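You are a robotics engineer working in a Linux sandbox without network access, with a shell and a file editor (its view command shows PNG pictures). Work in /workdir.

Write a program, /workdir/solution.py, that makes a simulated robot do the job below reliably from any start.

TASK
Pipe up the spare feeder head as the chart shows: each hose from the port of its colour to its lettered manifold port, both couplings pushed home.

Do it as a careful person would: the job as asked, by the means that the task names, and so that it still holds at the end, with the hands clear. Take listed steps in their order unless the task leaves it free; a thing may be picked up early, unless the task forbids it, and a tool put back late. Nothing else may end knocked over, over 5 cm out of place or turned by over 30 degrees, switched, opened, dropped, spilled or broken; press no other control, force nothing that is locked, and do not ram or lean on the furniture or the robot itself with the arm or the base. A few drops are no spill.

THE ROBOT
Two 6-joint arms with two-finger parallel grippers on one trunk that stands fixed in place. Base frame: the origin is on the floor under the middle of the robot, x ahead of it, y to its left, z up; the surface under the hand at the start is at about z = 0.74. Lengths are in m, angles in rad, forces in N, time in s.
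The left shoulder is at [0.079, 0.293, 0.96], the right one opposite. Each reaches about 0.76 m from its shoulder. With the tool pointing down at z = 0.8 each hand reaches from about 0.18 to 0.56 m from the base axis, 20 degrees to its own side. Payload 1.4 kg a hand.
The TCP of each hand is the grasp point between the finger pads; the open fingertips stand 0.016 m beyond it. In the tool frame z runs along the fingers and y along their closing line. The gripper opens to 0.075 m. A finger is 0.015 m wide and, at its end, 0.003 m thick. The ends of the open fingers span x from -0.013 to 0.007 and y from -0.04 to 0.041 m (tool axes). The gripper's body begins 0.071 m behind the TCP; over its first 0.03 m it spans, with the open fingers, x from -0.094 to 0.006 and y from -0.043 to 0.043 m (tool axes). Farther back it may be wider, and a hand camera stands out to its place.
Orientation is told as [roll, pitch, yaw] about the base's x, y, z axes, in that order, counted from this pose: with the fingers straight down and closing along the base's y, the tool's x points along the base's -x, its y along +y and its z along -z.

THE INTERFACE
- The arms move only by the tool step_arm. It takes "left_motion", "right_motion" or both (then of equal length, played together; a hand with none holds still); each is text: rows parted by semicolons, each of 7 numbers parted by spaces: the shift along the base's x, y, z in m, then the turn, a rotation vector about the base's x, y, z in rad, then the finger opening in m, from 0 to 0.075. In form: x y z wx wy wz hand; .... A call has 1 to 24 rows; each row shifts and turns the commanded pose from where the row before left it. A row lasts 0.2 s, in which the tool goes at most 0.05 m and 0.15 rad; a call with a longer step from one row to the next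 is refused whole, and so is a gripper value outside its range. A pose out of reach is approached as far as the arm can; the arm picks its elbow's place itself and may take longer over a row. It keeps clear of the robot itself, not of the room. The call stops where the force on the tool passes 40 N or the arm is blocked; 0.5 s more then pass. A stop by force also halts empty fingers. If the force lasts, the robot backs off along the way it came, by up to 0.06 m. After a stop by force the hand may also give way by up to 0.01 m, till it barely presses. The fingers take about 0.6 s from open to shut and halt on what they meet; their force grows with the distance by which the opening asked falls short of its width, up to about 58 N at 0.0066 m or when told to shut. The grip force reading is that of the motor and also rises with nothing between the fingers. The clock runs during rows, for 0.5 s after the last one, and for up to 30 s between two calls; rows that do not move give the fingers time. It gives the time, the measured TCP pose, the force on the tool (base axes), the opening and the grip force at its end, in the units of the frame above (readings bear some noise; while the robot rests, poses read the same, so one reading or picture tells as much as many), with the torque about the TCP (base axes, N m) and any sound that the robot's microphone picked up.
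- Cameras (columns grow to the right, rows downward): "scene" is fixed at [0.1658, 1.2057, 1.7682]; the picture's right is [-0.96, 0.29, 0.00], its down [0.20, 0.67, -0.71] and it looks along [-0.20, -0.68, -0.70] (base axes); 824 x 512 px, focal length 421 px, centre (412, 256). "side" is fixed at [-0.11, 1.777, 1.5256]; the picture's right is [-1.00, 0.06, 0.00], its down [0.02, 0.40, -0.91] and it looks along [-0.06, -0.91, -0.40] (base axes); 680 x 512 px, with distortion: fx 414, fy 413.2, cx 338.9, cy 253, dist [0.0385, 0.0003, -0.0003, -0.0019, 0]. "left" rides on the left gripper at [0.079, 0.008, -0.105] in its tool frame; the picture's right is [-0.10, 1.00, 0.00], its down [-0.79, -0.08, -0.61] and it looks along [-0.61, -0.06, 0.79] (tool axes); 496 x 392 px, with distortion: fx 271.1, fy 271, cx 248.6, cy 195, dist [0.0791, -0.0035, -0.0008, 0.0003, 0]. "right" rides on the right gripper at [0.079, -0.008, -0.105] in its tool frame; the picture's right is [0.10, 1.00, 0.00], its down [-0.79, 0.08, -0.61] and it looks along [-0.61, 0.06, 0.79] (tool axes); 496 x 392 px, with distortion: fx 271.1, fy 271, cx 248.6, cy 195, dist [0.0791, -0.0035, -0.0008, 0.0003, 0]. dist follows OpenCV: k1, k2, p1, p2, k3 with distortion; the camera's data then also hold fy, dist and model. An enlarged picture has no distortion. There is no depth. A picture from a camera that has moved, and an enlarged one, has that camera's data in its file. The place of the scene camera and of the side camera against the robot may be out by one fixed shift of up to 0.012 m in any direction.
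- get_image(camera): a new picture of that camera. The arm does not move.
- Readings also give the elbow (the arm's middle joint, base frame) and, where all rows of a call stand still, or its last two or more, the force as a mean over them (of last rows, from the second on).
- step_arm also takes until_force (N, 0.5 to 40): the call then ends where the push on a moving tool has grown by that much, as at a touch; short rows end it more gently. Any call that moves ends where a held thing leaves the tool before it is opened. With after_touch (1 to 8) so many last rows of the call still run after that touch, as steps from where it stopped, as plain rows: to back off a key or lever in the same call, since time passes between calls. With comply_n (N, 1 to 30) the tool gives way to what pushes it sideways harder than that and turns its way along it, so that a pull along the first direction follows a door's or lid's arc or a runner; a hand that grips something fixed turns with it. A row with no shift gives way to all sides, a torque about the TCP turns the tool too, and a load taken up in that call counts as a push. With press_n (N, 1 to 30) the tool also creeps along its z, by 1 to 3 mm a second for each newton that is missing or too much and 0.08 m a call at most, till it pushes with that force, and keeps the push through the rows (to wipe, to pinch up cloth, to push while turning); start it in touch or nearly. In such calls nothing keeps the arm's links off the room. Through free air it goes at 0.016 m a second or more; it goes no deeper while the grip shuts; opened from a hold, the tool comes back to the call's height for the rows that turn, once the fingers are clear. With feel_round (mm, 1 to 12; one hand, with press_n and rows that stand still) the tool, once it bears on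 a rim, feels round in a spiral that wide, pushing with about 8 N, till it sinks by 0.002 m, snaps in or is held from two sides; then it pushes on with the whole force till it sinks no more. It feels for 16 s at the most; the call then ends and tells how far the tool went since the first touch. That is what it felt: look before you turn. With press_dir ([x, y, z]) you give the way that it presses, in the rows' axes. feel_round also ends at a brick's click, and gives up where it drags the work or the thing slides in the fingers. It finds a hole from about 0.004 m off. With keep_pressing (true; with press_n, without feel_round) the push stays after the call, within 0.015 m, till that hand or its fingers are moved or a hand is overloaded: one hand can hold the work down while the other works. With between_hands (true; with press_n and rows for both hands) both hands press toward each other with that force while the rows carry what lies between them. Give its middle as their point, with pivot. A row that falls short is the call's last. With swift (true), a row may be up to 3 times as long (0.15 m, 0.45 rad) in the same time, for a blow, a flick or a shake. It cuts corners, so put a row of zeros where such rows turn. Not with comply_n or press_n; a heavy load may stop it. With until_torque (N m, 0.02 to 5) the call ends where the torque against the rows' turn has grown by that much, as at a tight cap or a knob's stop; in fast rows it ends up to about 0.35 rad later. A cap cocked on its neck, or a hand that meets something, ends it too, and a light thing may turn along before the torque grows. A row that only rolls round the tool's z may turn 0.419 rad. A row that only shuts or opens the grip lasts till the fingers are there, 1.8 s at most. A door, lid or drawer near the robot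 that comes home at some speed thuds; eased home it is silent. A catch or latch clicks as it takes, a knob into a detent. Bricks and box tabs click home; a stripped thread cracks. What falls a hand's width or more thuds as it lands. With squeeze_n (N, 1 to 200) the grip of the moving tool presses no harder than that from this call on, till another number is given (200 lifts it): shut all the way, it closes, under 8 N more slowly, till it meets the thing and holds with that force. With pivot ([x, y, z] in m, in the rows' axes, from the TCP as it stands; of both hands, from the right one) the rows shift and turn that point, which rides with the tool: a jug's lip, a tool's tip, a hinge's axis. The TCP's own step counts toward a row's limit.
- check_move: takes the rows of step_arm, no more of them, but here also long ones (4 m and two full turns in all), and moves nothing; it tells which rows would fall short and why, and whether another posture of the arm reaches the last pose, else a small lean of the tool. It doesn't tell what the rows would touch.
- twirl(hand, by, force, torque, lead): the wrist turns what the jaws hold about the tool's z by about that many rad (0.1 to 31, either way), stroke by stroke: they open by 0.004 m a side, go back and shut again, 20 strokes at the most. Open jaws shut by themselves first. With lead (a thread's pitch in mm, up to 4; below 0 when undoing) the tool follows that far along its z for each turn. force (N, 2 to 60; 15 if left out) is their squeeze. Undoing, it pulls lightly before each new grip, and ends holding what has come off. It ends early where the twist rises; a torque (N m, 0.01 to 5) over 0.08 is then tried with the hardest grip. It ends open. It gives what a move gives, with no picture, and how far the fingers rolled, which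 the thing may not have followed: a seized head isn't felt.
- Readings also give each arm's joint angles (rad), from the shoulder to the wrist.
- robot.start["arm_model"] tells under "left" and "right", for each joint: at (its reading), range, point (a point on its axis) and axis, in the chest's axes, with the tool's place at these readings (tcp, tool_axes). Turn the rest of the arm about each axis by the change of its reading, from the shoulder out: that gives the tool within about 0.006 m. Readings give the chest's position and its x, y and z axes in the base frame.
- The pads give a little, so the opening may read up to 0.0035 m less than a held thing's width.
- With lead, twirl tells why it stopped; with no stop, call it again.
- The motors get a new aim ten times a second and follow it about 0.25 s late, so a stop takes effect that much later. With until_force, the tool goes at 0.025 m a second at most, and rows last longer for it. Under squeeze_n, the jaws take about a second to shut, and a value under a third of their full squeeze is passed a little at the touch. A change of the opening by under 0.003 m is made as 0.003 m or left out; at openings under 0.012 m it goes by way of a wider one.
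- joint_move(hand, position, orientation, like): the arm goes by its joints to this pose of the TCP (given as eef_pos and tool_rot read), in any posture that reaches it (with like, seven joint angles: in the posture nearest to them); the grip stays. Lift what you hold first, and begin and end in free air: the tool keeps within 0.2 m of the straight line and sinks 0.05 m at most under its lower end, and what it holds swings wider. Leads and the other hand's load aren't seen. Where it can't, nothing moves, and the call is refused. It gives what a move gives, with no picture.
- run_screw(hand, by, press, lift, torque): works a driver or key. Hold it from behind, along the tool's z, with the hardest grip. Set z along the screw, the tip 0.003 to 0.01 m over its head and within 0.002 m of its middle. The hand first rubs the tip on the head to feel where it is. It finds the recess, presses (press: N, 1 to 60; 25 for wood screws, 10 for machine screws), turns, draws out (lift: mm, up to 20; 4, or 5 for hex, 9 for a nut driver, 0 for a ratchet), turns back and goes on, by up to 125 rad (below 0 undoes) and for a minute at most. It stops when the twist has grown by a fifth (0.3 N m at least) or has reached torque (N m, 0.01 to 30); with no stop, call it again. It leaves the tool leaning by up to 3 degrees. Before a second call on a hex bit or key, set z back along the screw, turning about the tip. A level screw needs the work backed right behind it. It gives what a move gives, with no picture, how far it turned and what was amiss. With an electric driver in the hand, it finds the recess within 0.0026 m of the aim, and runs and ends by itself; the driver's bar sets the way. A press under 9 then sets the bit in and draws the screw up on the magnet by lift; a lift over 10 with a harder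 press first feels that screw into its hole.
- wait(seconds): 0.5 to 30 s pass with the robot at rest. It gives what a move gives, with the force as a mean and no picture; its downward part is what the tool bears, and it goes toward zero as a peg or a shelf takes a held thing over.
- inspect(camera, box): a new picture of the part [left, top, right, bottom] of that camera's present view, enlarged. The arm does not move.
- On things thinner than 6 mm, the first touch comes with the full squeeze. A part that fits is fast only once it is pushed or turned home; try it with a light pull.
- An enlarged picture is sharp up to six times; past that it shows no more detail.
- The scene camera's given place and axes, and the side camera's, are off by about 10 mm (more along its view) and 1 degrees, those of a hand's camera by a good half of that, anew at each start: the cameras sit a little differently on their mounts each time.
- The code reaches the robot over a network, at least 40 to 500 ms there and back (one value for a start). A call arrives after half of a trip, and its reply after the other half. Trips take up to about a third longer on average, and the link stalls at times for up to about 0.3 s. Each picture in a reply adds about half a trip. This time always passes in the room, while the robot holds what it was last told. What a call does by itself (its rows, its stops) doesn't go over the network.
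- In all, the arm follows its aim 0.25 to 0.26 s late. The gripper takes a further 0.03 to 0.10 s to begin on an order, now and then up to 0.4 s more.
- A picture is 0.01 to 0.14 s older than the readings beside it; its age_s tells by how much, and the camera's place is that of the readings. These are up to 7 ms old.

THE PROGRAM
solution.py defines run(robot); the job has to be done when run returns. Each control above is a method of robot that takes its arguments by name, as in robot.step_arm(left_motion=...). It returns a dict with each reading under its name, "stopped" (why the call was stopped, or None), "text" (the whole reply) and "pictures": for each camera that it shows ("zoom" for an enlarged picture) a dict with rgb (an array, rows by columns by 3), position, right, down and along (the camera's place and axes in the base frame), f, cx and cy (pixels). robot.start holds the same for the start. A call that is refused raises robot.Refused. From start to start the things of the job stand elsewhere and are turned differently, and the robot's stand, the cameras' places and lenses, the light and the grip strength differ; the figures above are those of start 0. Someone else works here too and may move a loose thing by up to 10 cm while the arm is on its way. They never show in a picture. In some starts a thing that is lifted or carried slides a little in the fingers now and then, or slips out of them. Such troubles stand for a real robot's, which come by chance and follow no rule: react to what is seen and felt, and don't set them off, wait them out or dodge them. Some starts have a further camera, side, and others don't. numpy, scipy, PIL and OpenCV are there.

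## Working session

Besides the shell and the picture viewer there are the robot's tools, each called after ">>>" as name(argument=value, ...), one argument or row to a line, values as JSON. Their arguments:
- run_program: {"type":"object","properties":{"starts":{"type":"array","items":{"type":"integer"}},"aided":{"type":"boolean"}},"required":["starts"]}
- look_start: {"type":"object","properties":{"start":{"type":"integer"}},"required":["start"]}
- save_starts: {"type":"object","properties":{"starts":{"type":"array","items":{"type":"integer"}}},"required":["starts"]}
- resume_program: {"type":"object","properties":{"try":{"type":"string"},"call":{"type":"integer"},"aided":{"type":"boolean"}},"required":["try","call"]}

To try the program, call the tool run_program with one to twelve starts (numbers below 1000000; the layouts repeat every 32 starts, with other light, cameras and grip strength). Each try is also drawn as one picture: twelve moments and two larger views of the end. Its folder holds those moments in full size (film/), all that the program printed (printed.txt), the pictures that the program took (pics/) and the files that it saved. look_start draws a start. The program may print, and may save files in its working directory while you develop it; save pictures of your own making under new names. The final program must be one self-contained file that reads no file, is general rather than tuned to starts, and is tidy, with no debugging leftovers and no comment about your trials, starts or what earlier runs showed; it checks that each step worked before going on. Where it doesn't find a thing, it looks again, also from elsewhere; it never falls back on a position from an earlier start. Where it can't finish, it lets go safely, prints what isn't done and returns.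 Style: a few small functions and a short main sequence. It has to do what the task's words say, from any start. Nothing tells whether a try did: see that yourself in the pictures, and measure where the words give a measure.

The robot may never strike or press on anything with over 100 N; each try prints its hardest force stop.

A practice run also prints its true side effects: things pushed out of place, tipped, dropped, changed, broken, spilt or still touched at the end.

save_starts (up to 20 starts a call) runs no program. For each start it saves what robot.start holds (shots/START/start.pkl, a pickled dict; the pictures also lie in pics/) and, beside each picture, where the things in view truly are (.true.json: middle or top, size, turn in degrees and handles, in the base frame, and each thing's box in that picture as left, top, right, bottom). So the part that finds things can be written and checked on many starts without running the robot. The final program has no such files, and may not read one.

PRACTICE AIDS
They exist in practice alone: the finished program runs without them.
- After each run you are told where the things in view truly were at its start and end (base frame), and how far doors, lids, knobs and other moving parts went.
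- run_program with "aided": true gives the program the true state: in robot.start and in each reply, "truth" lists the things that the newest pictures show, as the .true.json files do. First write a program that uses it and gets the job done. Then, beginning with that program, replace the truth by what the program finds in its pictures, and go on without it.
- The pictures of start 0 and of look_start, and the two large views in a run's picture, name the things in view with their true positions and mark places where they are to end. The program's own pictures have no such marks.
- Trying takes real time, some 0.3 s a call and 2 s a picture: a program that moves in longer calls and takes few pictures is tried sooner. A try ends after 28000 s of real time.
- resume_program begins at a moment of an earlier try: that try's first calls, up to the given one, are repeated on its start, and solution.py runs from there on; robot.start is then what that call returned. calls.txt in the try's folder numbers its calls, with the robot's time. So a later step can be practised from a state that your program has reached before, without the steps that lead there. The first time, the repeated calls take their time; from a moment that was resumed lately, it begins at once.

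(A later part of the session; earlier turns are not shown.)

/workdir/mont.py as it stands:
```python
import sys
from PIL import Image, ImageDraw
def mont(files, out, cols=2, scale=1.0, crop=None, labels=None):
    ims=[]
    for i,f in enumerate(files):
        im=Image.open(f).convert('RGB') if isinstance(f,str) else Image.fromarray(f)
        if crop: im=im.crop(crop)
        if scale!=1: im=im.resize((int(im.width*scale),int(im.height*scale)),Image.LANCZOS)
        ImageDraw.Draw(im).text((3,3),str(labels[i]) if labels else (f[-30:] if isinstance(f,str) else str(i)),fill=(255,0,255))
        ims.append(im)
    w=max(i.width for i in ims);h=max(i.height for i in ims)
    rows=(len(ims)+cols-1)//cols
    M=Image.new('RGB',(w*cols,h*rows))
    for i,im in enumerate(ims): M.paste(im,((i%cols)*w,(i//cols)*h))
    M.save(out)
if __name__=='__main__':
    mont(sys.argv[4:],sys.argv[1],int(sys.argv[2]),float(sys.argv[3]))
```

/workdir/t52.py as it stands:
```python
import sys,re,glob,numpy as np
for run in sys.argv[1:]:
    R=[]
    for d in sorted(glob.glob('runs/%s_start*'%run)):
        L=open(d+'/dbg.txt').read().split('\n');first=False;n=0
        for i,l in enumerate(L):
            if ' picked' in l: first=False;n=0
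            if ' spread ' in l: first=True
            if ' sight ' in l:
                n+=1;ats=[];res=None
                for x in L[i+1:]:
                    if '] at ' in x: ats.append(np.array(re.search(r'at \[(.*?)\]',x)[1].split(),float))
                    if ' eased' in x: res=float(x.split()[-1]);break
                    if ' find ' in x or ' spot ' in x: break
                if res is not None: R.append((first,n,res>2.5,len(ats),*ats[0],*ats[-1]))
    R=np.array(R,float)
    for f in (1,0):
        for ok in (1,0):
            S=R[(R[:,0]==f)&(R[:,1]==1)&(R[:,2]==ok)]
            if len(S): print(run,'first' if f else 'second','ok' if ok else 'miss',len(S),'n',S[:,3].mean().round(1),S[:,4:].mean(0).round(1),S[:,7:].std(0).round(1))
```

>>> run_program(
  starts=[60,61,62,63,64,65,66,67,68,69,70,71],
)

```text
start 60: the program ran to its end; ended at 1206 s after 531 calls; force stops 0; side effects: none; picture: runs/036_start60/film.png
truly, at the start (base frame, m): green hose middle [0.566, 0.482, 0.744]; green coupling middle [0.658, 0.57, 0.748], turned -60.0 degrees; green coupling middle [0.688, 0.518, 0.748], turned -60.0 degrees; red hose middle [0.495, 0.43, 0.748]; red coupling middle [0.617, 0.408, 0.748], turned -108.0 degrees; red coupling middle [0.598, 0.351, 0.749], turned -108.0 degrees; blue hose middle [0.645, 0.243, 0.744]; blue coupling middle [0.644, 0.115, 0.748], turned 166.0 degrees; blue coupling middle [0.586, 0.13, 0.748], turned 166.0 degrees; yellow hose middle [0.397, -0.106, 0.745]; yellow coupling middle [0.525, -0.125, 0.748], turned -111.0 degrees; yellow coupling middle [0.495, -0.187, 0.749], turned -116.0 degrees; white hose middle [0.509, -0.188, 0.744]; white coupling middle [0.636, -0.203, 0.748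], turned -111.0 degrees; white coupling middle [0.615, -0.26, 0.748], turned -111.0 degrees; jogger pad middle [0.323, 0.685, 0.751], turned 0.0 degrees
truly, at the end (base frame, m): green hose middle [0.345, 0.035, 0.764]; green coupling middle [0.467, 0.083, 0.78], turned -90.0 degrees; green coupling middle [0.467, -0.012, 0.78], turned -90.0 degrees; red hose middle [0.36, 0.132, 0.762]; red coupling middle [0.467, 0.262, 0.78], turned -88.0 degrees; red coupling middle [0.467, 0.033, 0.78], turned -90.0 degrees; blue hose middle [0.36, 0.077, 0.764]; blue coupling middle [0.467, 0.173, 0.78], turned -90.0 degrees; blue coupling middle [0.467, -0.057, 0.78], turned -91.0 degrees; yellow hose middle [0.347, 0.287, 0.763]; yellow coupling middle [0.467, 0.218, 0.78], turned -90.0 degrees; white hose middle [0.35, 0.22, 0.761]; white coupling middle [0.467, 0.128, 0.78], turned -90.0 degrees; jogger pad middle [0.323, 0.685, 0.751], turned 0.0 degrees; thumb nut middle [0.388, 0.646, 0.748], turned -90.0 degrees; end cone middle [0.483, -0.605, 0.751], turned -90.0 degrees
All five hoses are piped up.

start 61: the program ran to its end; ended at 1433 s after 647 calls; force stops 0; side effects: none; picture: runs/036_start61/film.png
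truly, at the start (base frame, m): green hose middle [0.556, 0.549, 0.744]; green coupling middle [0.684, 0.553, 0.748], turned -102.0 degrees; green coupling middle [0.671, 0.494, 0.748], turned -102.0 degrees; red hose middle [0.531, 0.466, 0.744]; red coupling middle [0.657, 0.446, 0.748], turned -113.0 degrees; red coupling middle [0.633, 0.39, 0.748], turned -113.0 degrees; blue hose middle [0.615, 0.184, 0.744]; blue coupling middle [0.639, 0.059, 0.748], turned 177.0 degrees; blue coupling middle [0.579, 0.062, 0.748], turned 177.0 degrees; yellow hose middle [0.526, -0.118, 0.749]; yellow coupling middle [0.599, -0.01, 0.749], turned -52.0 degrees; yellow coupling middle [0.636, -0.058, 0.748], turned -52.0 degrees; white hose middle [0.516, -0.172, 0.744]; white coupling middle [0.637, -0.132, 0.748], turned -86.0 degrees; white coupling middle [0.641, -0.192, 0.748], turned -86.0 degrees; jogger pad middle [0.323, 0.685, 0.751], turned 0.0 degrees
truly, at the end (base frame, m): green hose middle [0.345, 0.036, 0.762]; green coupling middle [0.467, 0.082, 0.78], turned -90.0 degrees; green coupling middle [0.467, -0.012, 0.78], turned -90.0 degrees; red hose middle [0.357, 0.15, 0.76]; red coupling middle [0.467, 0.262, 0.78], turned -89.0 degrees; red coupling middle [0.467, 0.033, 0.78], turned -91.0 degrees; blue hose middle [0.356, 0.057, 0.763]; blue coupling middle [0.467, 0.172, 0.78], turned -89.0 degrees; blue coupling middle [0.467, -0.057, 0.78], turned -91.0 degrees; yellow hose middle [0.347, 0.281, 0.766]; yellow coupling middle [0.467, 0.357, 0.78], turned -89.0 degrees; yellow coupling middle [0.467, 0.218, 0.78], turned -90.0 degrees; white hose middle [0.351, 0.22, 0.761]; white coupling middle [0.467, 0.312, 0.78], turned -89.0 degrees;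 white coupling middle [0.467, 0.128, 0.78], turned -90.0 degrees; jogger pad middle [0.323, 0.685, 0.751], turned 0.0 degrees
All five hoses are piped up.

start 62: the program ran to its end; ended at 1156 s after 533 calls; force stops 0; side effects: none; picture: runs/036_start62/film.png
truly, at the start (base frame, m): green hose middle [0.539, 0.528, 0.749]; green coupling middle [0.649, 0.583, 0.748], turned -72.0 degrees; green coupling middle [0.668, 0.526, 0.748], turned -72.0 degrees; red hose middle [0.452, 0.614, 0.744]; red coupling middle [0.576, 0.587, 0.748], turned -116.0 degrees; red coupling middle [0.55, 0.533, 0.748], turned -116.0 degrees; blue hose middle [0.589, 0.272, 0.744]; blue coupling middle [0.652, 0.179, 0.748], turned -140.0 degrees; blue coupling middle [0.606, 0.141, 0.748], turned -141.0 degrees; yellow hose middle [0.527, 0.043, 0.77]; yellow coupling middle [0.645, 0.055, 0.749], turned -103.0 degrees; yellow coupling middle [0.639, -0.009, 0.751], turned -102.0 degrees; white hose middle [0.403, -0.097, 0.744]; white coupling middle [0.529, -0.115, 0.748], turned -112.0 degrees; white coupling middle [0.507, -0.171, 0.748], turned -112.0 degrees; end cone middle [0.483, -0.505, 0.751], turned -90.0 degrees
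truly, at the end (base frame, m): green hose middle [0.346, 0.145, 0.766]; green coupling middle [0.467, 0.182, 0.78], turned -90.0 degrees; green coupling middle [0.467, 0.087, 0.78], turned -90.0 degrees; red hose middle [0.357, 0.248, 0.761]; red coupling middle [0.467, 0.362, 0.78], turned -89.0 degrees; red coupling middle [0.467, 0.133, 0.78], turned -90.0 degrees; blue hose middle [0.358, 0.169, 0.765]; blue coupling middle [0.467, 0.272, 0.78], turned -89.0 degrees; blue coupling middle [0.467, 0.043, 0.78], turned -91.0 degrees; yellow hose middle [0.346, 0.397, 0.782]; yellow coupling middle [0.467, 0.457, 0.78], turned -90.0 degrees; yellow coupling middle [0.467, 0.317, 0.78], turned -90.0 degrees; white hose middle [0.35, 0.319, 0.763]; white coupling middle [0.467, 0.412, 0.78], turned -89.0 degrees; white coupling middle [0.467, 0.228, 0.78], turned -90.0 degrees; end cone middle [0.483, -0.505, 0.751], turned -90.0 degrees
All five hoses are piped up.

start 63: the program ran to its end; ended at 1029 s after 446 calls; force stops 0; side effects: none; picture: runs/036_start63/film.png
truly, at the start (base frame, m): green hose middle [0.55, 0.588, 0.744]; green coupling middle [0.678, 0.609, 0.748], turned -99.0 degrees; green coupling middle [0.668, 0.55, 0.748], turned -99.0 degrees; red hose middle [0.529, 0.322, 0.813]; red coupling middle [0.596, 0.38, 0.749], turned -73.0 degrees; red coupling middle [0.614, 0.323, 0.748], turned -73.0 degrees; blue hose middle [0.645, 0.24, 0.744]; blue coupling middle [0.66, 0.111, 0.748], turned 174.0 degrees; blue coupling middle [0.601, 0.122, 0.748], turned 174.0 degrees; yellow hose middle [0.541, -0.102, 0.749]; yellow coupling middle [0.612, 0.008, 0.748], turned -53.0 degrees; yellow coupling middle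 [0.648, -0.04, 0.748], turned -53.0 degrees; white hose middle [0.555, -0.184, 0.744]; white coupling middle [0.679, -0.213, 0.748], turned -117.0 degrees; white coupling middle [0.652, -0.267, 0.748], turned -117.0 degrees; jogger pad middle [0.323, 0.685, 0.751], turned 0.0 degrees
truly, at the end (base frame, m): green hose middle [0.345, 0.026, 0.762]; green coupling middle [0.467, 0.082, 0.78], turned -90.0 degrees; green coupling middle [0.467, -0.012, 0.78], turned -90.0 degrees; red hose middle [0.529, 0.322, 0.811]; red coupling middle [0.6, 0.382, 0.749], turned -75.0 degrees; red coupling middle [0.615, 0.324, 0.749], turned -71.0 degrees; blue hose middle [0.356, 0.057, 0.762]; blue coupling middle [0.467, 0.172, 0.78], turned -89.0 degrees; blue coupling middle [0.467, -0.057, 0.78], turned -91.0 degrees; yellow hose middle [0.348, 0.297, 0.765]; yellow coupling middle [0.467, 0.218, 0.78], turned 90.0 degrees; yellow coupling middle [0.467, 0.357, 0.78], turned 91.0 degrees; white hose middle [0.351, 0.219, 0.76]; white coupling middle [0.467, 0.312, 0.78], turned -89.0 degrees; white coupling middle [0.467, 0.128, 0.78], turned -90.0 degrees; jogger pad middle [0.323, 0.685, 0.751], turned 0.0 degrees
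Not done: the hoses red

start 64: the program ran to its end; ended at 1244 s after 578 calls; force stops 0; side effects: none; picture: runs/036_start64/film.png
truly, at the start (base frame, m): green hose middle [0.326, 0.572, 0.744]; green coupling middle [0.452, 0.591, 0.748], turned -95.0 degrees; green coupling middle [0.447, 0.531, 0.748], turned -95.0 degrees; red hose middle [0.51, 0.415, 0.744]; red coupling middle [0.629, 0.417, 0.748], turned -92.0 degrees; red coupling middle [0.628, 0.357, 0.748], turned -92.0 degrees; blue hose middle [0.667, 0.249, 0.744]; blue coupling middle [0.695, 0.124, 0.748], turned 179.0 degrees; blue coupling middle [0.635, 0.125, 0.748], turned 179.0 degrees; yellow hose middle [0.525, -0.094, 0.747]; yellow coupling middle [0.64, -0.045, 0.748], turned -123.0 degrees; yellow coupling middle [0.607, -0.096, 0.749], turned -123.0 degrees; white hose middle [0.567, -0.11, 0.752]; white coupling middle [0.68, -0.112, 0.748], turned -106.0 degrees; white coupling middle [0.663, -0.17, 0.748], turned -106.0 degrees; end cone middle [0.483, -0.605, 0.751], turned -90.0 degrees
truly, at the end (base frame, m): green hose middle [0.345, 0.036, 0.762]; green coupling middle [0.467, 0.082, 0.78], turned -90.0 degrees; green coupling middle [0.467, -0.012, 0.78], turned -90.0 degrees; red hose middle [0.36, 0.158, 0.76]; red coupling middle [0.467, 0.262, 0.78], turned -89.0 degrees; red coupling middle [0.467, 0.033, 0.78], turned -90.0 degrees; blue hose middle [0.356, 0.057, 0.761]; blue coupling middle [0.467, 0.172, 0.78], turned -90.0 degrees; blue coupling middle [0.467, -0.057, 0.78], turned -90.0 degrees; yellow hose middle [0.366, 0.246, 0.771]; yellow coupling middle [0.467, 0.357, 0.78], turned -90.0 degrees; yellow coupling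 middle [0.467, 0.218, 0.78], turned -91.0 degrees; white hose middle [0.36, 0.227, 0.762]; white coupling middle [0.467, 0.312, 0.78], turned -90.0 degrees; white coupling middle [0.467, 0.128, 0.78], turned -90.0 degrees; jogger pad middle [0.323, 0.685, 0.751], turned 0.0 degrees
All five hoses are piped up.

start 65: the program ran to its end; ended at 1530 s after 622 calls; force stops 0; side effects: none; picture: runs/036_start65/film.png
truly, at the start (base frame, m): green hose middle [0.449, 0.487, 0.744]; green coupling middle [0.545, 0.571, 0.748], turned -63.0 degrees; green coupling middle [0.573, 0.518, 0.748], turned -63.0 degrees; red hose middle [0.528, 0.528, 0.752]; red coupling middle [0.646, 0.506, 0.748], turned -107.0 degrees; red coupling middle [0.629, 0.448, 0.748], turned -106.0 degrees; blue hose middle [0.646, 0.142, 0.744]; blue coupling middle [0.652, 0.014, 0.748], turned 169.0 degrees; blue coupling middle [0.593, 0.026, 0.748], turned 169.0 degrees; yellow hose middle [0.489, -0.157, 0.744]; yellow coupling middle [0.612, -0.122, 0.748], turned -88.0 degrees; yellow coupling middle [0.614, -0.182, 0.748], turned -88.0 degrees; white hose middle [0.323, -0.264, 0.744]; white coupling middle [0.447, -0.234, 0.748], turned -90.0 degrees; white coupling middle [0.447, -0.294, 0.748], turned -90.0 degrees; end cone middle [0.483, -0.605, 0.751], turned -90.0 degrees
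truly, at the end (base frame, m): green hose middle [0.344, 0.036, 0.767]; green coupling middle [0.467, 0.083, 0.78], turned -90.0 degrees; green coupling middle [0.467, -0.012, 0.78], turned -90.0 degrees; red hose middle [0.36, 0.137, 0.76]; red coupling middle [0.467, 0.262, 0.78], turned -88.0 degrees; red coupling middle [0.467, 0.033, 0.78], turned -89.0 degrees; blue hose middle [0.364, 0.073, 0.77]; blue coupling middle [0.467, -0.057, 0.78], turned 90.0 degrees; blue coupling middle [0.467, 0.173, 0.78], turned 90.0 degrees; yellow hose middle [0.347, 0.286, 0.763]; yellow coupling middle [0.467, 0.358, 0.78], turned -90.0 degrees; yellow coupling middle [0.467, 0.218, 0.78], turned -90.0 degrees; white hose middle [0.35, 0.22, 0.761]; white coupling middle [0.467, 0.312, 0.78], turned -89.0 degrees; white coupling middle [0.467, 0.128, 0.78], turned -90.0 degrees; jogger pad middle [0.323, 0.685, 0.751], turned 0.0 degrees
All five hoses are piped up.

start 66: the program ran to its end; ended at 1114 s after 477 calls; force stops 0; side effects: none; picture: runs/036_start66/film.png
truly, at the start (base frame, m): green hose middle [0.55, 0.546, 0.744]; green coupling middle [0.667, 0.5, 0.748], turned -127.0 degrees; green coupling middle [0.634, 0.448, 0.748], turned -125.0 degrees; red hose middle [0.506, 0.604, 0.746]; red coupling middle [0.619, 0.558, 0.749], turned -120.0 degrees; red coupling middle [0.624, 0.587, 0.75], turned -88.0 degrees; blue hose middle [0.596, 0.169, 0.744]; blue coupling middle [0.644, 0.052, 0.748], turned -170.0 degrees; blue coupling middle [0.585, 0.041, 0.748], turned -170.0 degrees; yellow hose middle [0.376, -0.045, 0.744]; yellow coupling middle [0.503, -0.06, 0.748], turned -110.0 degrees; yellow coupling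 middle [0.482, -0.116, 0.748], turned -110.0 degrees; white hose middle [0.563, -0.186, 0.744]; white coupling middle [0.679, -0.132, 0.748], turned -79.0 degrees; white coupling middle [0.69, -0.191, 0.748], turned -79.0 degrees; end cone middle [0.483, -0.555, 0.751], turned -90.0 degrees
truly, at the end (base frame, m): green hose middle [0.345, 0.085, 0.763]; green coupling middle [0.467, 0.132, 0.78], turned -90.0 degrees; green coupling middle [0.467, 0.037, 0.78], turned -90.0 degrees; red hose middle [0.357, 0.198, 0.76]; red coupling middle [0.467, 0.312, 0.78], turned -89.0 degrees; red coupling middle [0.467, 0.083, 0.78], turned -90.0 degrees; blue hose middle [0.356, 0.108, 0.763]; blue coupling middle [0.467, 0.222, 0.78], turned -90.0 degrees; blue coupling middle [0.467, -0.007, 0.78], turned -90.0 degrees; yellow hose middle [0.347, 0.337, 0.762]; yellow coupling middle [0.467, 0.407, 0.78], turned -90.0 degrees; yellow coupling middle [0.467, 0.267, 0.78], turned -90.0 degrees; white hose middle [0.351, 0.27, 0.761]; white coupling middle [0.467, 0.362, 0.78], turned -89.0 degrees; white coupling middle [0.467, 0.177, 0.78], turned -90.0 degrees; thumb nut middle [0.388, 0.696, 0.748], turned -90.0 degrees
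All five hoses are piped up.

start 67: the program ran to its end; ended at 1356 s after 539 calls; force stops 0; side effects: none; picture: runs/036_start67/film.png
truly, at the start (base frame, m): green hose middle [0.549, 0.568, 0.744]; green coupling middle [0.676, 0.539, 0.748], turned -121.0 degrees; green coupling middle [0.645, 0.488, 0.748], turned -121.0 degrees; red hose middle [0.56, 0.391, 0.744]; red coupling middle [0.632, 0.388, 0.748], turned -51.0 degrees; red coupling middle [0.67, 0.342, 0.748], turned -51.0 degrees; blue hose middle [0.594, 0.135, 0.744]; blue coupling middle [0.646, 0.023, 0.748], turned -163.0 degrees; blue coupling middle [0.589, 0.005, 0.748], turned -163.0 degrees; yellow hose middle [0.478, -0.099, 0.744]; yellow coupling middle [0.612, -0.104, 0.748], turned -125.0 degrees; yellow coupling middle [0.577, -0.153, 0.748], turned -125.0 degrees; white hose middle [0.376, -0.245, 0.744]; white coupling middle [0.501, -0.219, 0.748], turned -92.0 degrees; white coupling middle [0.499, -0.279, 0.748], turned -92.0 degrees; end cone middle [0.483, -0.605, 0.751], turned -90.0 degrees
truly, at the end (base frame, m): green hose middle [0.345, 0.029, 0.762]; green coupling middle [0.467, 0.083, 0.78], turned -90.0 degrees; green coupling middle [0.467, -0.013, 0.78], turned -90.0 degrees; red hose middle [0.368, 0.171, 0.761]; red coupling middle [0.467, 0.262, 0.78], turned -89.0 degrees; red coupling middle [0.467, 0.033, 0.78], turned -90.0 degrees; blue hose middle [0.357, 0.062, 0.762]; blue coupling middle [0.467, 0.172, 0.78], turned -90.0 degrees; blue coupling middle [0.467, -0.057, 0.78], turned -90.0 degrees; yellow hose middle [0.352, 0.263, 0.766]; yellow coupling middle [0.467, 0.357, 0.78], turned -90.0 degrees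; yellow coupling middle [0.467, 0.218, 0.78], turned -90.0 degrees; white hose middle [0.351, 0.221, 0.764]; white coupling middle [0.467, 0.312, 0.78], turned -90.0 degrees; white coupling middle [0.467, 0.128, 0.78], turned -90.0 degrees; jogger pad middle [0.323, 0.685, 0.751], turned 0.0 degrees
All five hoses are piped up.

start 68: the program ran to its end; ended at 1204 s after 527 calls; force stops 0; side effects: none; picture: runs/036_start68/film.png
truly, at the start (base frame, m): green hose middle [0.527, 0.571, 0.744]; green coupling middle [0.637, 0.636, 0.748], turned -73.0 degrees; green coupling middle [0.655, 0.578, 0.748], turned -73.0 degrees; red hose middle [0.315, 0.449, 0.744]; red coupling middle [0.439, 0.477, 0.748], turned -91.0 degrees; red coupling middle [0.438, 0.417, 0.748], turned -91.0 degrees; blue hose middle [0.651, 0.225, 0.744]; blue coupling middle [0.654, 0.098, 0.748], turned 168.0 degrees; blue coupling middle [0.596, 0.11, 0.748], turned 168.0 degrees; yellow hose middle [0.575, -0.079, 0.744]; yellow coupling middle [0.681, -0.008, 0.748], turned -70.0 degrees; yellow coupling middle [0.701, -0.065, 0.748], turned -70.0 degrees; white hose middle [0.52, -0.18, 0.744]; white coupling middle [0.634, -0.123, 0.748], turned -77.0 degrees; white coupling middle [0.647, -0.182, 0.748], turned -77.0 degrees; end cone middle [0.483, -0.555, 0.751], turned -90.0 degrees
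truly, at the end (base frame, m): green hose middle [0.345, 0.087, 0.762]; green coupling middle [0.467, 0.132, 0.78], turned -90.0 degrees; green coupling middle [0.467, 0.037, 0.78], turned -90.0 degrees; red hose middle [0.357, 0.198, 0.761]; red coupling middle [0.467, 0.312, 0.78], turned -89.0 degrees; red coupling middle [0.467, 0.083, 0.78], turned -90.0 degrees; blue hose middle [0.355, 0.106, 0.765]; blue coupling middle [0.467, 0.222, 0.78], turned -89.0 degrees; blue coupling middle [0.467, -0.007, 0.78], turned -90.0 degrees; yellow hose middle [0.347, 0.336, 0.762]; yellow coupling middle [0.467, 0.407, 0.78], turned -89.0 degrees; yellow coupling middle [0.467, 0.267, 0.78], turned -90.0 degrees; white hose middle [0.351, 0.27, 0.761]; white coupling middle [0.467, 0.362, 0.78], turned -89.0 degrees; white coupling middle [0.467, 0.178, 0.78], turned -90.0 degrees; end cone middle [0.483, -0.555, 0.751], turned -90.0 degrees
All five hoses are piped up.

start 69: the program ran to its end; ended at 1176 s after 502 calls; force stops 0; side effects: none; picture: runs/036_start69/film.png
truly, at the start (base frame, m): green hose middle [0.342, 0.502, 0.744]; green coupling middle [0.468, 0.519, 0.748], turned -96.0 degrees; green coupling middle [0.462, 0.459, 0.749], turned -96.0 degrees; red hose middle [0.432, 0.476, 0.749]; red coupling middle [0.562, 0.5, 0.748], turned -108.0 degrees; red coupling middle [0.544, 0.443, 0.748], turned -108.0 degrees; blue hose middle [0.654, 0.236, 0.744]; blue coupling middle [0.666, 0.109, 0.748], turned 172.0 degrees; blue coupling middle [0.606, 0.117, 0.748], turned 172.0 degrees; yellow hose middle [0.553, -0.215, 0.744]; yellow coupling middle [0.648, -0.13, 0.748], turned -62.0 degrees; yellow coupling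 middle [0.677, -0.183, 0.748], turned -62.0 degrees; white hose middle [0.466, -0.218, 0.746]; white coupling middle [0.575, -0.153, 0.748], turned -73.0 degrees; white coupling middle [0.594, -0.212, 0.749], turned -76.0 degrees; jogger pad middle [0.323, 0.685, 0.751], turned 0.0 degrees
truly, at the end (base frame, m): green hose middle [0.345, 0.036, 0.763]; green coupling middle [0.467, 0.083, 0.78], turned -90.0 degrees; green coupling middle [0.467, -0.012, 0.78], turned -90.0 degrees; red hose middle [0.359, 0.135, 0.761]; red coupling middle [0.467, 0.263, 0.78], turned -90.0 degrees; red coupling middle [0.467, 0.033, 0.78], turned -90.0 degrees; blue hose middle [0.356, 0.059, 0.764]; blue coupling middle [0.467, 0.173, 0.78], turned -90.0 degrees; blue coupling middle [0.467, -0.057, 0.78], turned -90.0 degrees; yellow hose middle [0.346, 0.286, 0.765]; yellow coupling middle [0.467, 0.358, 0.78], turned -90.0 degrees; yellow coupling middle [0.467, 0.218, 0.78], turned -90.0 degrees; white hose middle [0.351, 0.219, 0.764]; white coupling middle [0.467, 0.128, 0.78], turned 90.0 degrees; white coupling middle [0.467, 0.313, 0.78], turned 90.0 degrees; jogger pad middle [0.323, 0.685, 0.751], turned 0.0 degrees
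All five hoses are piped up.

start 70: the program ran to its end; ended at 1277 s after 576 calls; force stops 0; side effects: none; picture: runs/036_start70/film.png
truly, at the start (base frame, m): green hose middle [0.574, 0.678, 0.744]; green coupling middle [0.702, 0.68, 0.748], turned -105.0 degrees; green coupling middle [0.687, 0.622, 0.748], turned -105.0 degrees; red hose middle [0.543, 0.498, 0.744]; red coupling middle [0.645, 0.471, 0.748], turned -94.0 degrees; red coupling middle [0.641, 0.411, 0.748], turned -94.0 degrees; blue hose middle [0.642, 0.382, 0.747]; blue coupling middle [0.671, 0.259, 0.749], turned 176.0 degrees; blue coupling middle [0.611, 0.263, 0.748], turned 177.0 degrees; yellow hose middle [0.517, -0.1, 0.746]; yellow coupling middle [0.604, -0.014, 0.748], turned -54.0 degrees; yellow coupling middle [0.639, -0.063, 0.748], turned -54.0 degrees; white hose middle [0.404, -0.101, 0.744]; white coupling middle [0.529, -0.123, 0.748], turned -114.0 degrees; white coupling middle [0.505, -0.178, 0.748], turned -114.0 degrees; end cone middle [0.483, -0.505, 0.751], turned -90.0 degrees
truly, at the end (base frame, m): green hose middle [0.345, 0.13, 0.762]; green coupling middle [0.467, 0.182, 0.78], turned -90.0 degrees; green coupling middle [0.467, 0.087, 0.78], turned -90.0 degrees; red hose middle [0.373, 0.232, 0.763]; red coupling middle [0.467, 0.133, 0.78], turned 90.0 degrees; red coupling middle [0.467, 0.362, 0.78], turned 90.0 degrees; blue hose middle [0.356, 0.155, 0.763]; blue coupling middle [0.467, 0.272, 0.78], turned -89.0 degrees; blue coupling middle [0.467, 0.043, 0.78], turned -90.0 degrees; yellow hose middle [0.347, 0.394, 0.764]; yellow coupling middle [0.467, 0.457, 0.78], turned -90.0 degrees; yellow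 coupling middle [0.467, 0.317, 0.78], turned -90.0 degrees; white hose middle [0.351, 0.32, 0.761]; white coupling middle [0.467, 0.412, 0.78], turned -89.0 degrees; white coupling middle [0.467, 0.228, 0.78], turned -90.0 degrees; end cone middle [0.483, -0.505, 0.751], turned -90.0 degrees
All five hoses are piped up.

start 71: the program ran to its end; ended at 1564 s after 673 calls; force stops 0; side effects: none; picture: runs/036_start71/film.png
truly, at the start (base frame, m): green hose middle [0.553, 0.518, 0.744]; green coupling middle [0.68, 0.536, 0.748], turned -96.0 degrees; green coupling middle [0.674, 0.476, 0.748], turned -96.0 degrees; red hose middle [0.495, 0.376, 0.779]; red coupling middle [0.564, 0.463, 0.75], turned -34.0 degrees; red coupling middle [0.603, 0.397, 0.75], turned -37.0 degrees; blue hose middle [0.605, 0.194, 0.744]; blue coupling middle [0.664, 0.081, 0.748], turned -166.0 degrees; blue coupling middle [0.605, 0.067, 0.748], turned -166.0 degrees; yellow hose middle [0.517, -0.11, 0.744]; yellow coupling middle [0.621, -0.032, 0.748], turned -88.0 degrees; yellow coupling middle [0.623, -0.092, 0.748], turned -88.0 degrees; white hose middle [0.328, -0.261, 0.744]; white coupling middle [0.448, -0.219, 0.748], turned -84.0 degrees; white coupling middle [0.454, -0.278, 0.748], turned -84.0 degrees; end cone middle [0.483, -0.605, 0.751], turned -90.0 degrees
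truly, at the end (base frame, m): green hose middle [0.344, 0.033, 0.767]; green coupling middle [0.467, 0.083, 0.78], turned -90.0 degrees; green coupling middle [0.467, -0.012, 0.78], turned -90.0 degrees; red hose middle [0.386, 0.141, 0.774]; red coupling middle [0.467, 0.033, 0.78], turned -22.0 degrees; red coupling middle [0.467, 0.263, 0.78], turned 108.0 degrees; blue hose middle [0.356, 0.059, 0.762]; blue coupling middle [0.467, 0.173, 0.78], turned -90.0 degrees; blue coupling middle [0.467, -0.057, 0.78], turned -90.0 degrees; yellow hose middle [0.357, 0.261, 0.766]; yellow coupling middle [0.467, 0.358, 0.78], turned -90.0 degrees; yellow coupling middle [0.467, 0.218, 0.78], turned -90.0 degrees; white hose middle [0.351, 0.22, 0.76]; white coupling middle [0.467, 0.312, 0.78], turned -89.0 degrees; white coupling middle [0.467, 0.128, 0.78], turned -90.0 degrees; jogger pad middle [0.323, 0.685, 0.751], turned 0.0 degrees
All five hoses are piped up.
```

```bash
cd /workdir; python sm.py 036; python t52.py 036; grep -v "push\|sighting" runs/036_start63/dbg.txt | head -60
```

```text
036_start60 
  R@51  l90v P..* P.*
  W@135  r25v P.* P.*
  Y@213  r90v l54v P.* P.*
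  B@306  l72v P.* P.*
  G@384  l54v P.* P.*g
  S@466 0123456789  end@531 1930 cpu 69
036_start61 
  R@51  P.* P.*
  W@109  r54v P.* P.*
  Y@187  r72v P..* l54v P..*
  B@296  l54v P.* ? ? P/x ? ? P~ ? ? ?g Uv P.* P.*
  G@440  l54v P.* ? ? ?g Uv P.* P.*g
  S@568 0123456789  end@647 2349 cpu 83
036_start62 
  R@52  P.* P.*
  W@109  P.v P.v P.* P.V P.*
  Y@231  r54v P.* P.*
  B@309  l72v P.* ? P.*
  G@386  l54v P.* ? ? P.*g
  S@469 0123456789  end@533 1947 cpu 70
036_start63 
  R@55  l144~ ? l108~ ? l90~ ? ? l90~ l54~ ? ? ? ? ? ? ? ?
  W@100  r25v ? P.* P.*
  Y@175  r126v P.* P.*
  B@252  l72V l72v P.* P.*
  G@339  l90v P.* P.*
  R@412  ? ? ? ? ? ? ? ? ? ? ? ? ? ? ? ?  end@446 1467 cpu 79
036_start64 
  R@51  l216v P/.* P.*
  W@124  r25v P.* P.*
  Y@199  r252v l108~ l108~ l90~ l90~ l108x l216~ l198~ l108~ l144~ l252v P.* P/x P/.*
  B@345  l72v P.* P..*
  G@432  l25v P.* P.*g
  S@511 0123456789  end@578 2003 cpu 96
036_start65 
  R@53  P.* P.*
  W@114  r90v l54v P.g* P/.g*
  Y@220  r25v l72v P.* P/.*
  B@309  l72v P..* ? ? ?g Uv P/.* P~ l72v ? P/.v P.*
  G@479  l25v P.* P.*g
  S@557 0123456789  end@622 2580 cpu 82
036_start66 
  R@52  l108v l72v P.* P.*
  W@143  r54v P.* P.*
  Y@217  P.* P.*
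  B@276  P.* P/.*
  G@332  l25v P.* P.*g
  S@413 0123456789  end@477 1671 cpu 59
036_start67 
  R@51  l108~ l270v P/..* ? ? P.*
  W@143  r25v P.* P.*
  Y@222  r72v l72v P.* PV P/.*
  B@325  l90v P.* P.*
  G@398  l72v P.* P.*g
  S@475 0123456789  end@539 2035 cpu 73
036_start68 
  R@52  P.* P.*
  W@111  r25v P.* P.*
  Y@188  r72v P.* P.*
  B@262  l72v P.v l72v P.* P.*
  G@372  l54v P.* l54v P.*g
  S@463 0123456789  end@527 1944 cpu 67
036_start69 
  R@51  P.* P.*
  W@110  ? r90v l144v P.* P.*
  Y@205  r54v P.* P/.*
  B@280  l126v l54v P.* P.*
  G@371  P.* P.*g
  S@437 0123456789  end@502 1790 cpu 65
036_start70 
  R@53  l162v l54v P.* ? ? P.*
  W@147  l126v P.* l72v P.*
  Y@234  r90v P.* P/.*
  B@309  l54v P.* ? P.*
  G@385  l126v ? ? ? ? ? ? ? ? ? l54v l72v P.* P.*g
  S@512 0123456789  end@576 2119 cpu 83
036_start71 
  R@51  l54v P.* ? ? ?g Uv P...* P.*
  W@194  r54v P.* P.*
  Y@271  r144v P.* l54~ ? ? ?g Uv P.* P~ l72~ ? ? ?g Uv P.* P.*
  B@455  l54v P.* P.*
  G@529  l72v P.* P.*g
  S@608 0123456789  end@673 2518 cpu 94
036 first ok 60 n 1.2 [-4.1 -0.   0.8 -4.1 -0.1  0.9] [0.8 0.6 0.6]
036 first miss 5 n 1.0 [-4.1 -0.9  0.4 -4.1 -0.9  0.4] [1.3 0.2 0.4]
036 second ok 57 n 1.1 [-3.9 -0.1  1.1 -4.  -0.   1. ] [0.8 0.6 0.6]
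036 second miss 2 n 2.0 [-4.2 -1.1  1.2 -4.4 -1.2  0.4] [0.9 0.  0.4]
[53] chart {'red': array([144.3103, 242.    ]), 'yellow': array([192., 241.]), 'green': array([330.5, 238. ]), 'blue': array([238.5918, 240.    ])} False
[53] landings {-1: (0.01, 0.75), 1: (0.01, 0.75)}
[55] cand red [0.6359 0.3272] 33.0 1.01 0.63 [4, 1]
[55] cand red [0.6249 0.4237] 117.0 0.9 0.5 [25, 1]
[55] cand red [0.6038 0.3779] -172.0 0.91 0.57 [5, 10]
[55] cand red [0.6344 0.4044] 86.0 0.89 0.5 [21, 4]
[55] find red [-1, 1] left [0.6605 0.2575 0.746 ] L c4.09 s0.144 [0.632 0.416] h-89 z[0.2 0.3] side-1  
[57] close None
[57] landings {-1: (0.01, 0.75), 1: (0.01, 0.75)}
[59] cand red [0.6316 0.332 ] 69.0 1.03 0.53 [12, 6]
[59] cand red [0.6312 0.3314] 69.0 1.02 0.54 [12, 6]
[59] find red [-1, 1] left [0.6095 0.31   0.746 ] None 
[61] cand red [0.634  0.3236] 20.0 0.88 0.58 [10, 1]
[61] cand red [0.6378 0.3246] 21.0 1.11 0.67 [10, 1]
[61] cand red [0.637 0.324] 19.0 1.13 0.66 [10, 1]
[61] cand red [0.6353 0.3984] 67.0 0.97 0.54 [6, 3]
[61] cand red [0.6366 0.4041] 70.0 0.85 0.52 [15, 1]
[61] find red [-1, 1] left [0.652  0.1691 0.7399] L c3.28 s0.108 [0.631 0.365] h-99 z[0.2 0.3] side-1  
[63] close None
[63] landings {-1: (0.01, 0.75), 1: (0.01, 0.75)}
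[65] cand red [0.5857 0.2264] -126.0 0.72 0.45 [20, 1]
[65] cand red [0.6028 0.2523] -108.0 0.98 0.43 [6, 14]
[65] cand red [0.6012 0.2478] -108.0 0.95 0.44 [6, 15]
[65] cand red [0.6405 0.3215] 10.0 0.98 0.65 [9, 1]
[65] cand red [0.6162 0.3425] 87.0 0.85 0.43 [3, 18]
[65] cand red [0.639  0.3221] 22.0 1.18 0.65 [9, 1]
[65] cand red [0.6245 0.3788] 8.0 1.22 0.55 [5, 1]
[65] cand red [0.6393 0.3217] 17.0 1.2 0.64 [9, 1]
[65] find red [-1, 1] left [0.581 0.325 0.746] None 
[67] cand red [0.6114 0.3106] -112.0 1.09 0.46 [4, 1]
[67] cand red [0.6129 0.3101] -104.0 1.11 0.46 [3, 1]
[67] cand red [0.6368 0.3232] 16.0 1.08 0.7 [9, 1]
[67] cand red [0.6438 0.4013] 67.0 1.04 0.59 [19, 1]
[67] cand red [0.6483 0.414 ] 70.0 0.96 0.58 [11, 1]
[67] find red [-1, 1] left [0.652  0.1691 0.7399] L c3.73 s0.090 [0.62  0.355] h-108 z[-0.5  0. ] side-1  
[69] close None
[69] landings {-1: (0.01, 0.75), 1: (0.01, 0.75)}
[71] cand red [0.5989 0.279 ] -108.0 0.89 0.5 [5, 20]
[71] cand red [0.616  0.3424] -96.0 1.05 0.59 [9, 1]
[71] cand red [0.6158 0.3416] -97.0 1.0 0.6 [9, 1]
[71] cand red [0.6396 0.3248] 25.0 1.02 0.7 [8, 1]
[71] cand red [0.6397 0.3247] 25.0 1.01 0.7 [8, 1]
[71] cand red [0.6071 0.3133] 80.0 1.02 0.46 [10, 19]
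[71] find red [-1, 1] left [0.578  0.2815 0.746 ] None 
[73] cand red [0.6338 0.3217] 17.0 0.89 0.54 [8, 2]
[73] cand red [0.6378 0.3237] 20.0 1.16 0.67 [8, 1]
[73] cand red [0.6378 0.3239] 21.0 1.16 0.68 [8, 1]
[73] cand red [0.6225 0.405 ] 100.0 1.11 0.44 [3, 19]
[73] find red [-1, 1] left [0.652  0.1691 0.7399] None 
[75] find red [-1, 1] left [0.3828 0.2516 0.7399] L c5.39 s0.090 [0.625 0.352] h-95 z[-0.   0.2] side-1  
[77] close None
[77] landings {-1: (0.01, 0.75), 1: (0.01, 0.75)}
[79] cand red [0.6364 0.3255] 21.0 1.14 0.71 [8, 1]
[79] cand red [0.6373 0.3255] 20.0 1.17 0.72 [8, 1]
[79] cand red [0.6624 0.3991] 71.0 0.94 0.56 [4, 1]
[79] cand red [0.6354 0.3244] 19.0 0.84 0.71 [8, 1]
[79] cand red [0.6652 0.4049] 70.0 0.99 0.56 [5, 1]
[79] find red [-1, 1] left [0.4475 0.1525 0.746 ] L c5.17 s0.054 [0.586 0.31 ] h24 z[ 0.2 -0.3] side+1  
[81] close None
[81] landings {-1: (0.01, 0.75), 1: (0.01, 0.75)}
```

View /workdir/runs/036_start63/film.png

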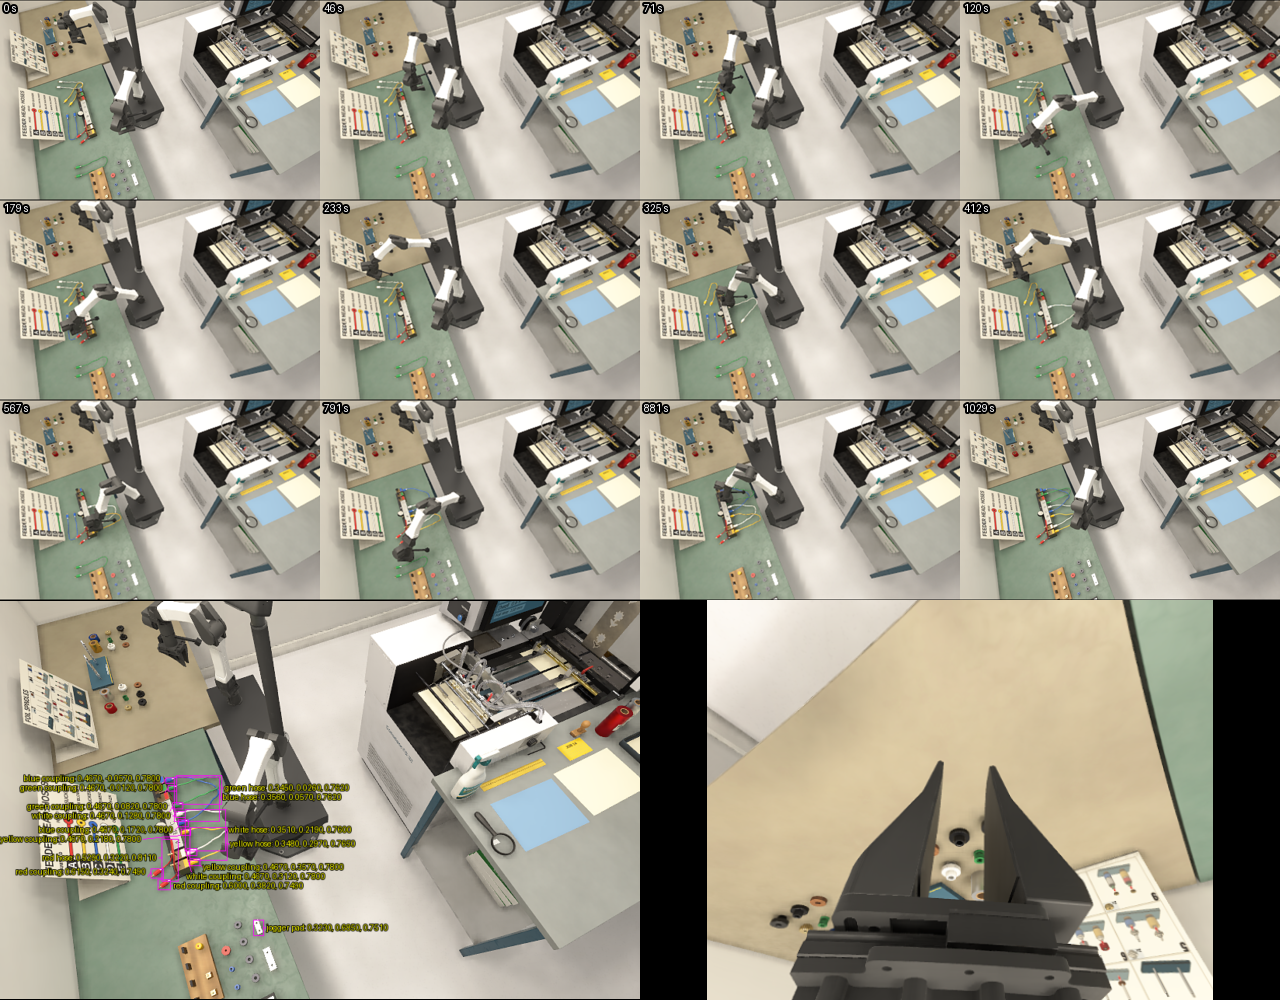

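```bash
cd /workdir && cat mm.py | head -30; python mm.py 3 1.0 036_start63:55,57,59,61,65,73,79,414,416
```

```text
import sys,lg
from mont import mont
def mm(spec,cols=4,scale=0.7,flip=True,out='v/a.png'):
    I=[];Lb=[]
    for run,calls in spec:
        P=dict(lg.pics(run))
        for c in calls:
            im=lg.img(P[c]);I.append(im[::-1,::-1].copy() if flip else im);Lb.append('%s:%d'%(run.split('start')[-1],c))
    mont(I,out,cols,scale,labels=Lb)
if __name__=='__main__':
    spec=[]
    for a in sys.argv[3:]:
        r,c=a.split(':');spec.append((r,[int(x) for x in c.split(',')]))
    mm(spec,int(sys.argv[1]),float(sys.argv[2]))
```

View /workdir/v/a.png

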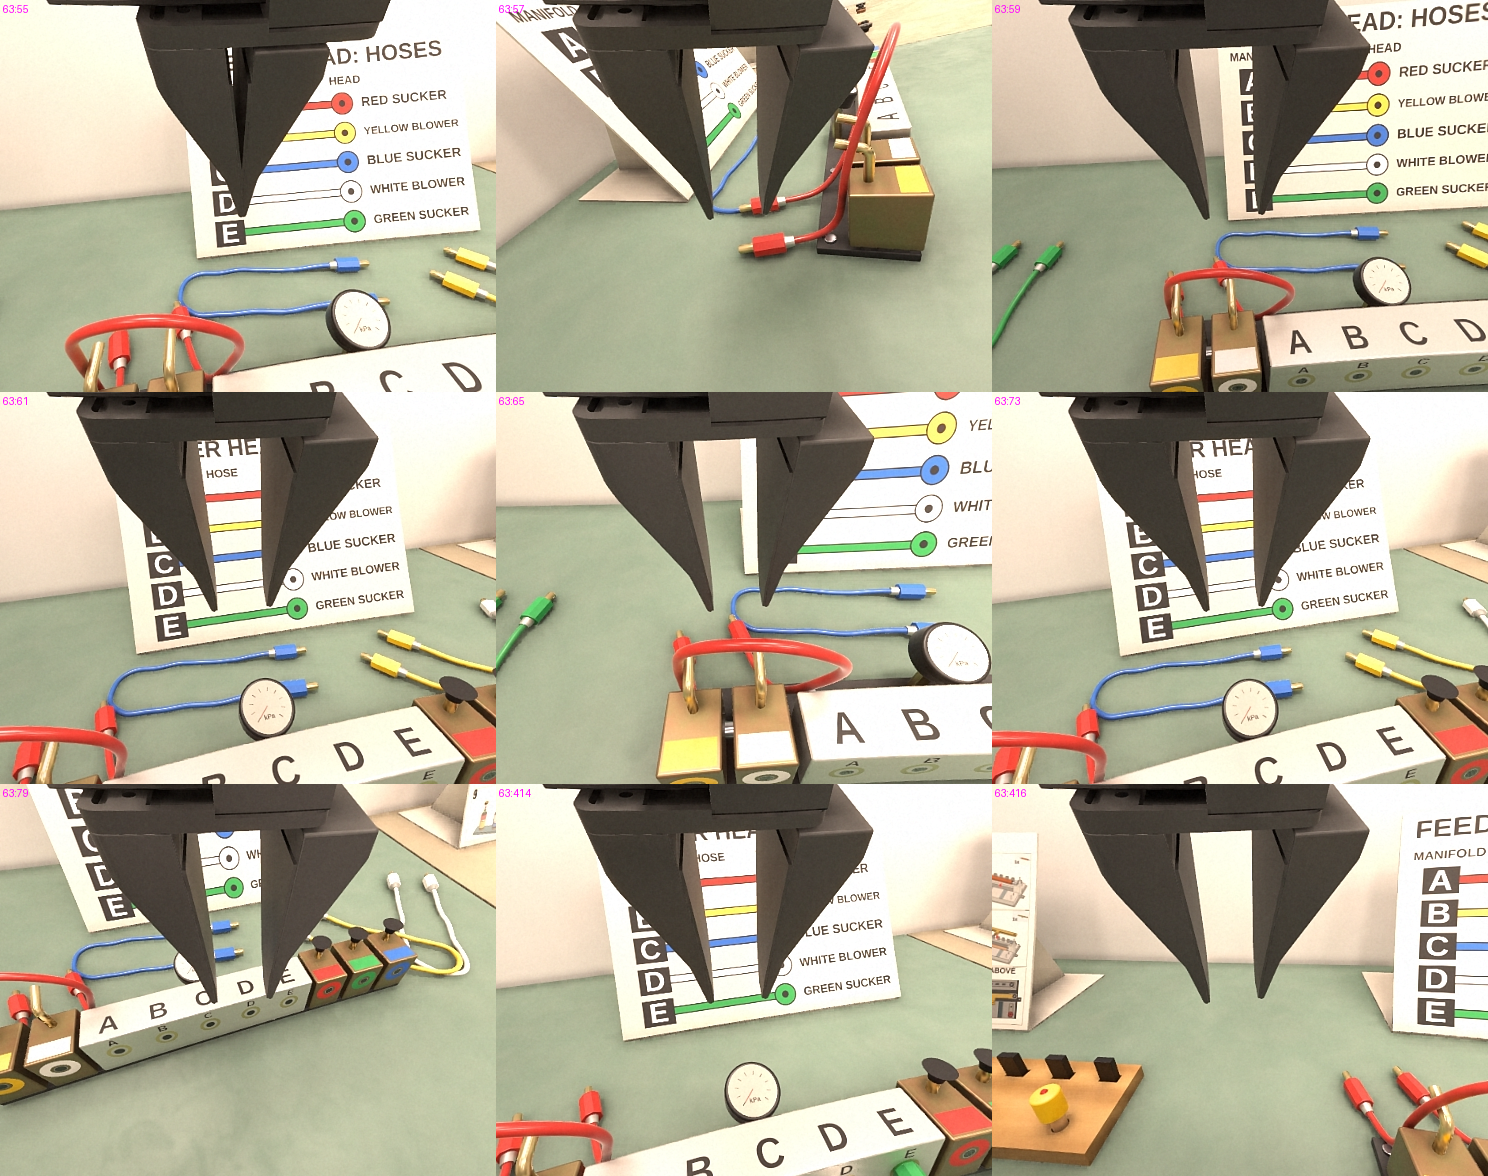

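>>> save_starts(
  starts=[2015,2047,2079,2111,2143,2175,2207,2239,2271,2303,2007,2039,2071,2103,2135,2167,2199,2231,2263,2295],
)

```text
shots/2015: start.pkl, pics/000_scene.true.json, pics/000_right.true.json, pics/000_left.true.json, pics/000_side.true.json
shots/2047: start.pkl, pics/000_scene.true.json, pics/000_right.true.json, pics/000_left.true.json, pics/000_side.true.json
shots/2079: start.pkl, pics/000_scene.true.json, pics/000_right.true.json, pics/000_left.true.json, pics/000_side.true.json
shots/2111: start.pkl, pics/000_scene.true.json, pics/000_right.true.json, pics/000_left.true.json, pics/000_side.true.json
shots/2143: start.pkl, pics/000_scene.true.json, pics/000_right.true.json, pics/000_left.true.json, pics/000_side.true.json
shots/2175: start.pkl, pics/000_scene.true.json, pics/000_right.true.json, pics/000_left.true.json, pics/000_side.true.json
shots/2207: start.pkl, pics/000_scene.true.json, pics/000_right.true.json, pics/000_left.true.json, pics/000_side.true.json
shots/2239: start.pkl, pics/000_scene.true.json, pics/000_right.true.json, pics/000_left.true.json, pics/000_side.true.json
shots/2271: start.pkl, pics/000_scene.true.json, pics/000_right.true.json, pics/000_left.true.json, pics/000_side.true.json
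shots/2303: start.pkl, pics/000_scene.true.json, pics/000_right.true.json, pics/000_left.true.json, pics/000_side.true.json
shots/2007: start.pkl, pics/000_scene.true.json, pics/000_right.true.json, pics/000_left.true.json, pics/000_side.true.json
shots/2039: start.pkl, pics/000_scene.true.json, pics/000_right.true.json, pics/000_left.true.json, pics/000_side.true.json
shots/2071: start.pkl, pics/000_scene.true.json, pics/000_right.true.json, pics/000_left.true.json, pics/000_side.true.json
shots/2103: start.pkl, pics/000_scene.true.json, pics/000_right.true.json, pics/000_left.true.json, pics/000_side.true.json
shots/2135: start.pkl, pics/000_scene.true.json, pics/000_right.true.json, pics/000_left.true.json, pics/000_side.true.json
shots/2167: start.pkl, pics/000_scene.true.json, pics/000_right.true.json, pics/000_left.true.json, pics/000_side.true.json
shots/2199: start.pkl, pics/000_scene.true.json, pics/000_right.true.json, pics/000_left.true.json, pics/000_side.true.json
shots/2231: start.pkl, pics/000_scene.true.json, pics/000_right.true.json, pics/000_left.true.json, pics/000_side.true.json
shots/2263: start.pkl, pics/000_scene.true.json, pics/000_right.true.json, pics/000_left.true.json, pics/000_side.true.json
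shots/2295: start.pkl, pics/000_scene.true.json, pics/000_right.true.json, pics/000_left.true.json, pics/000_side.true.json
```

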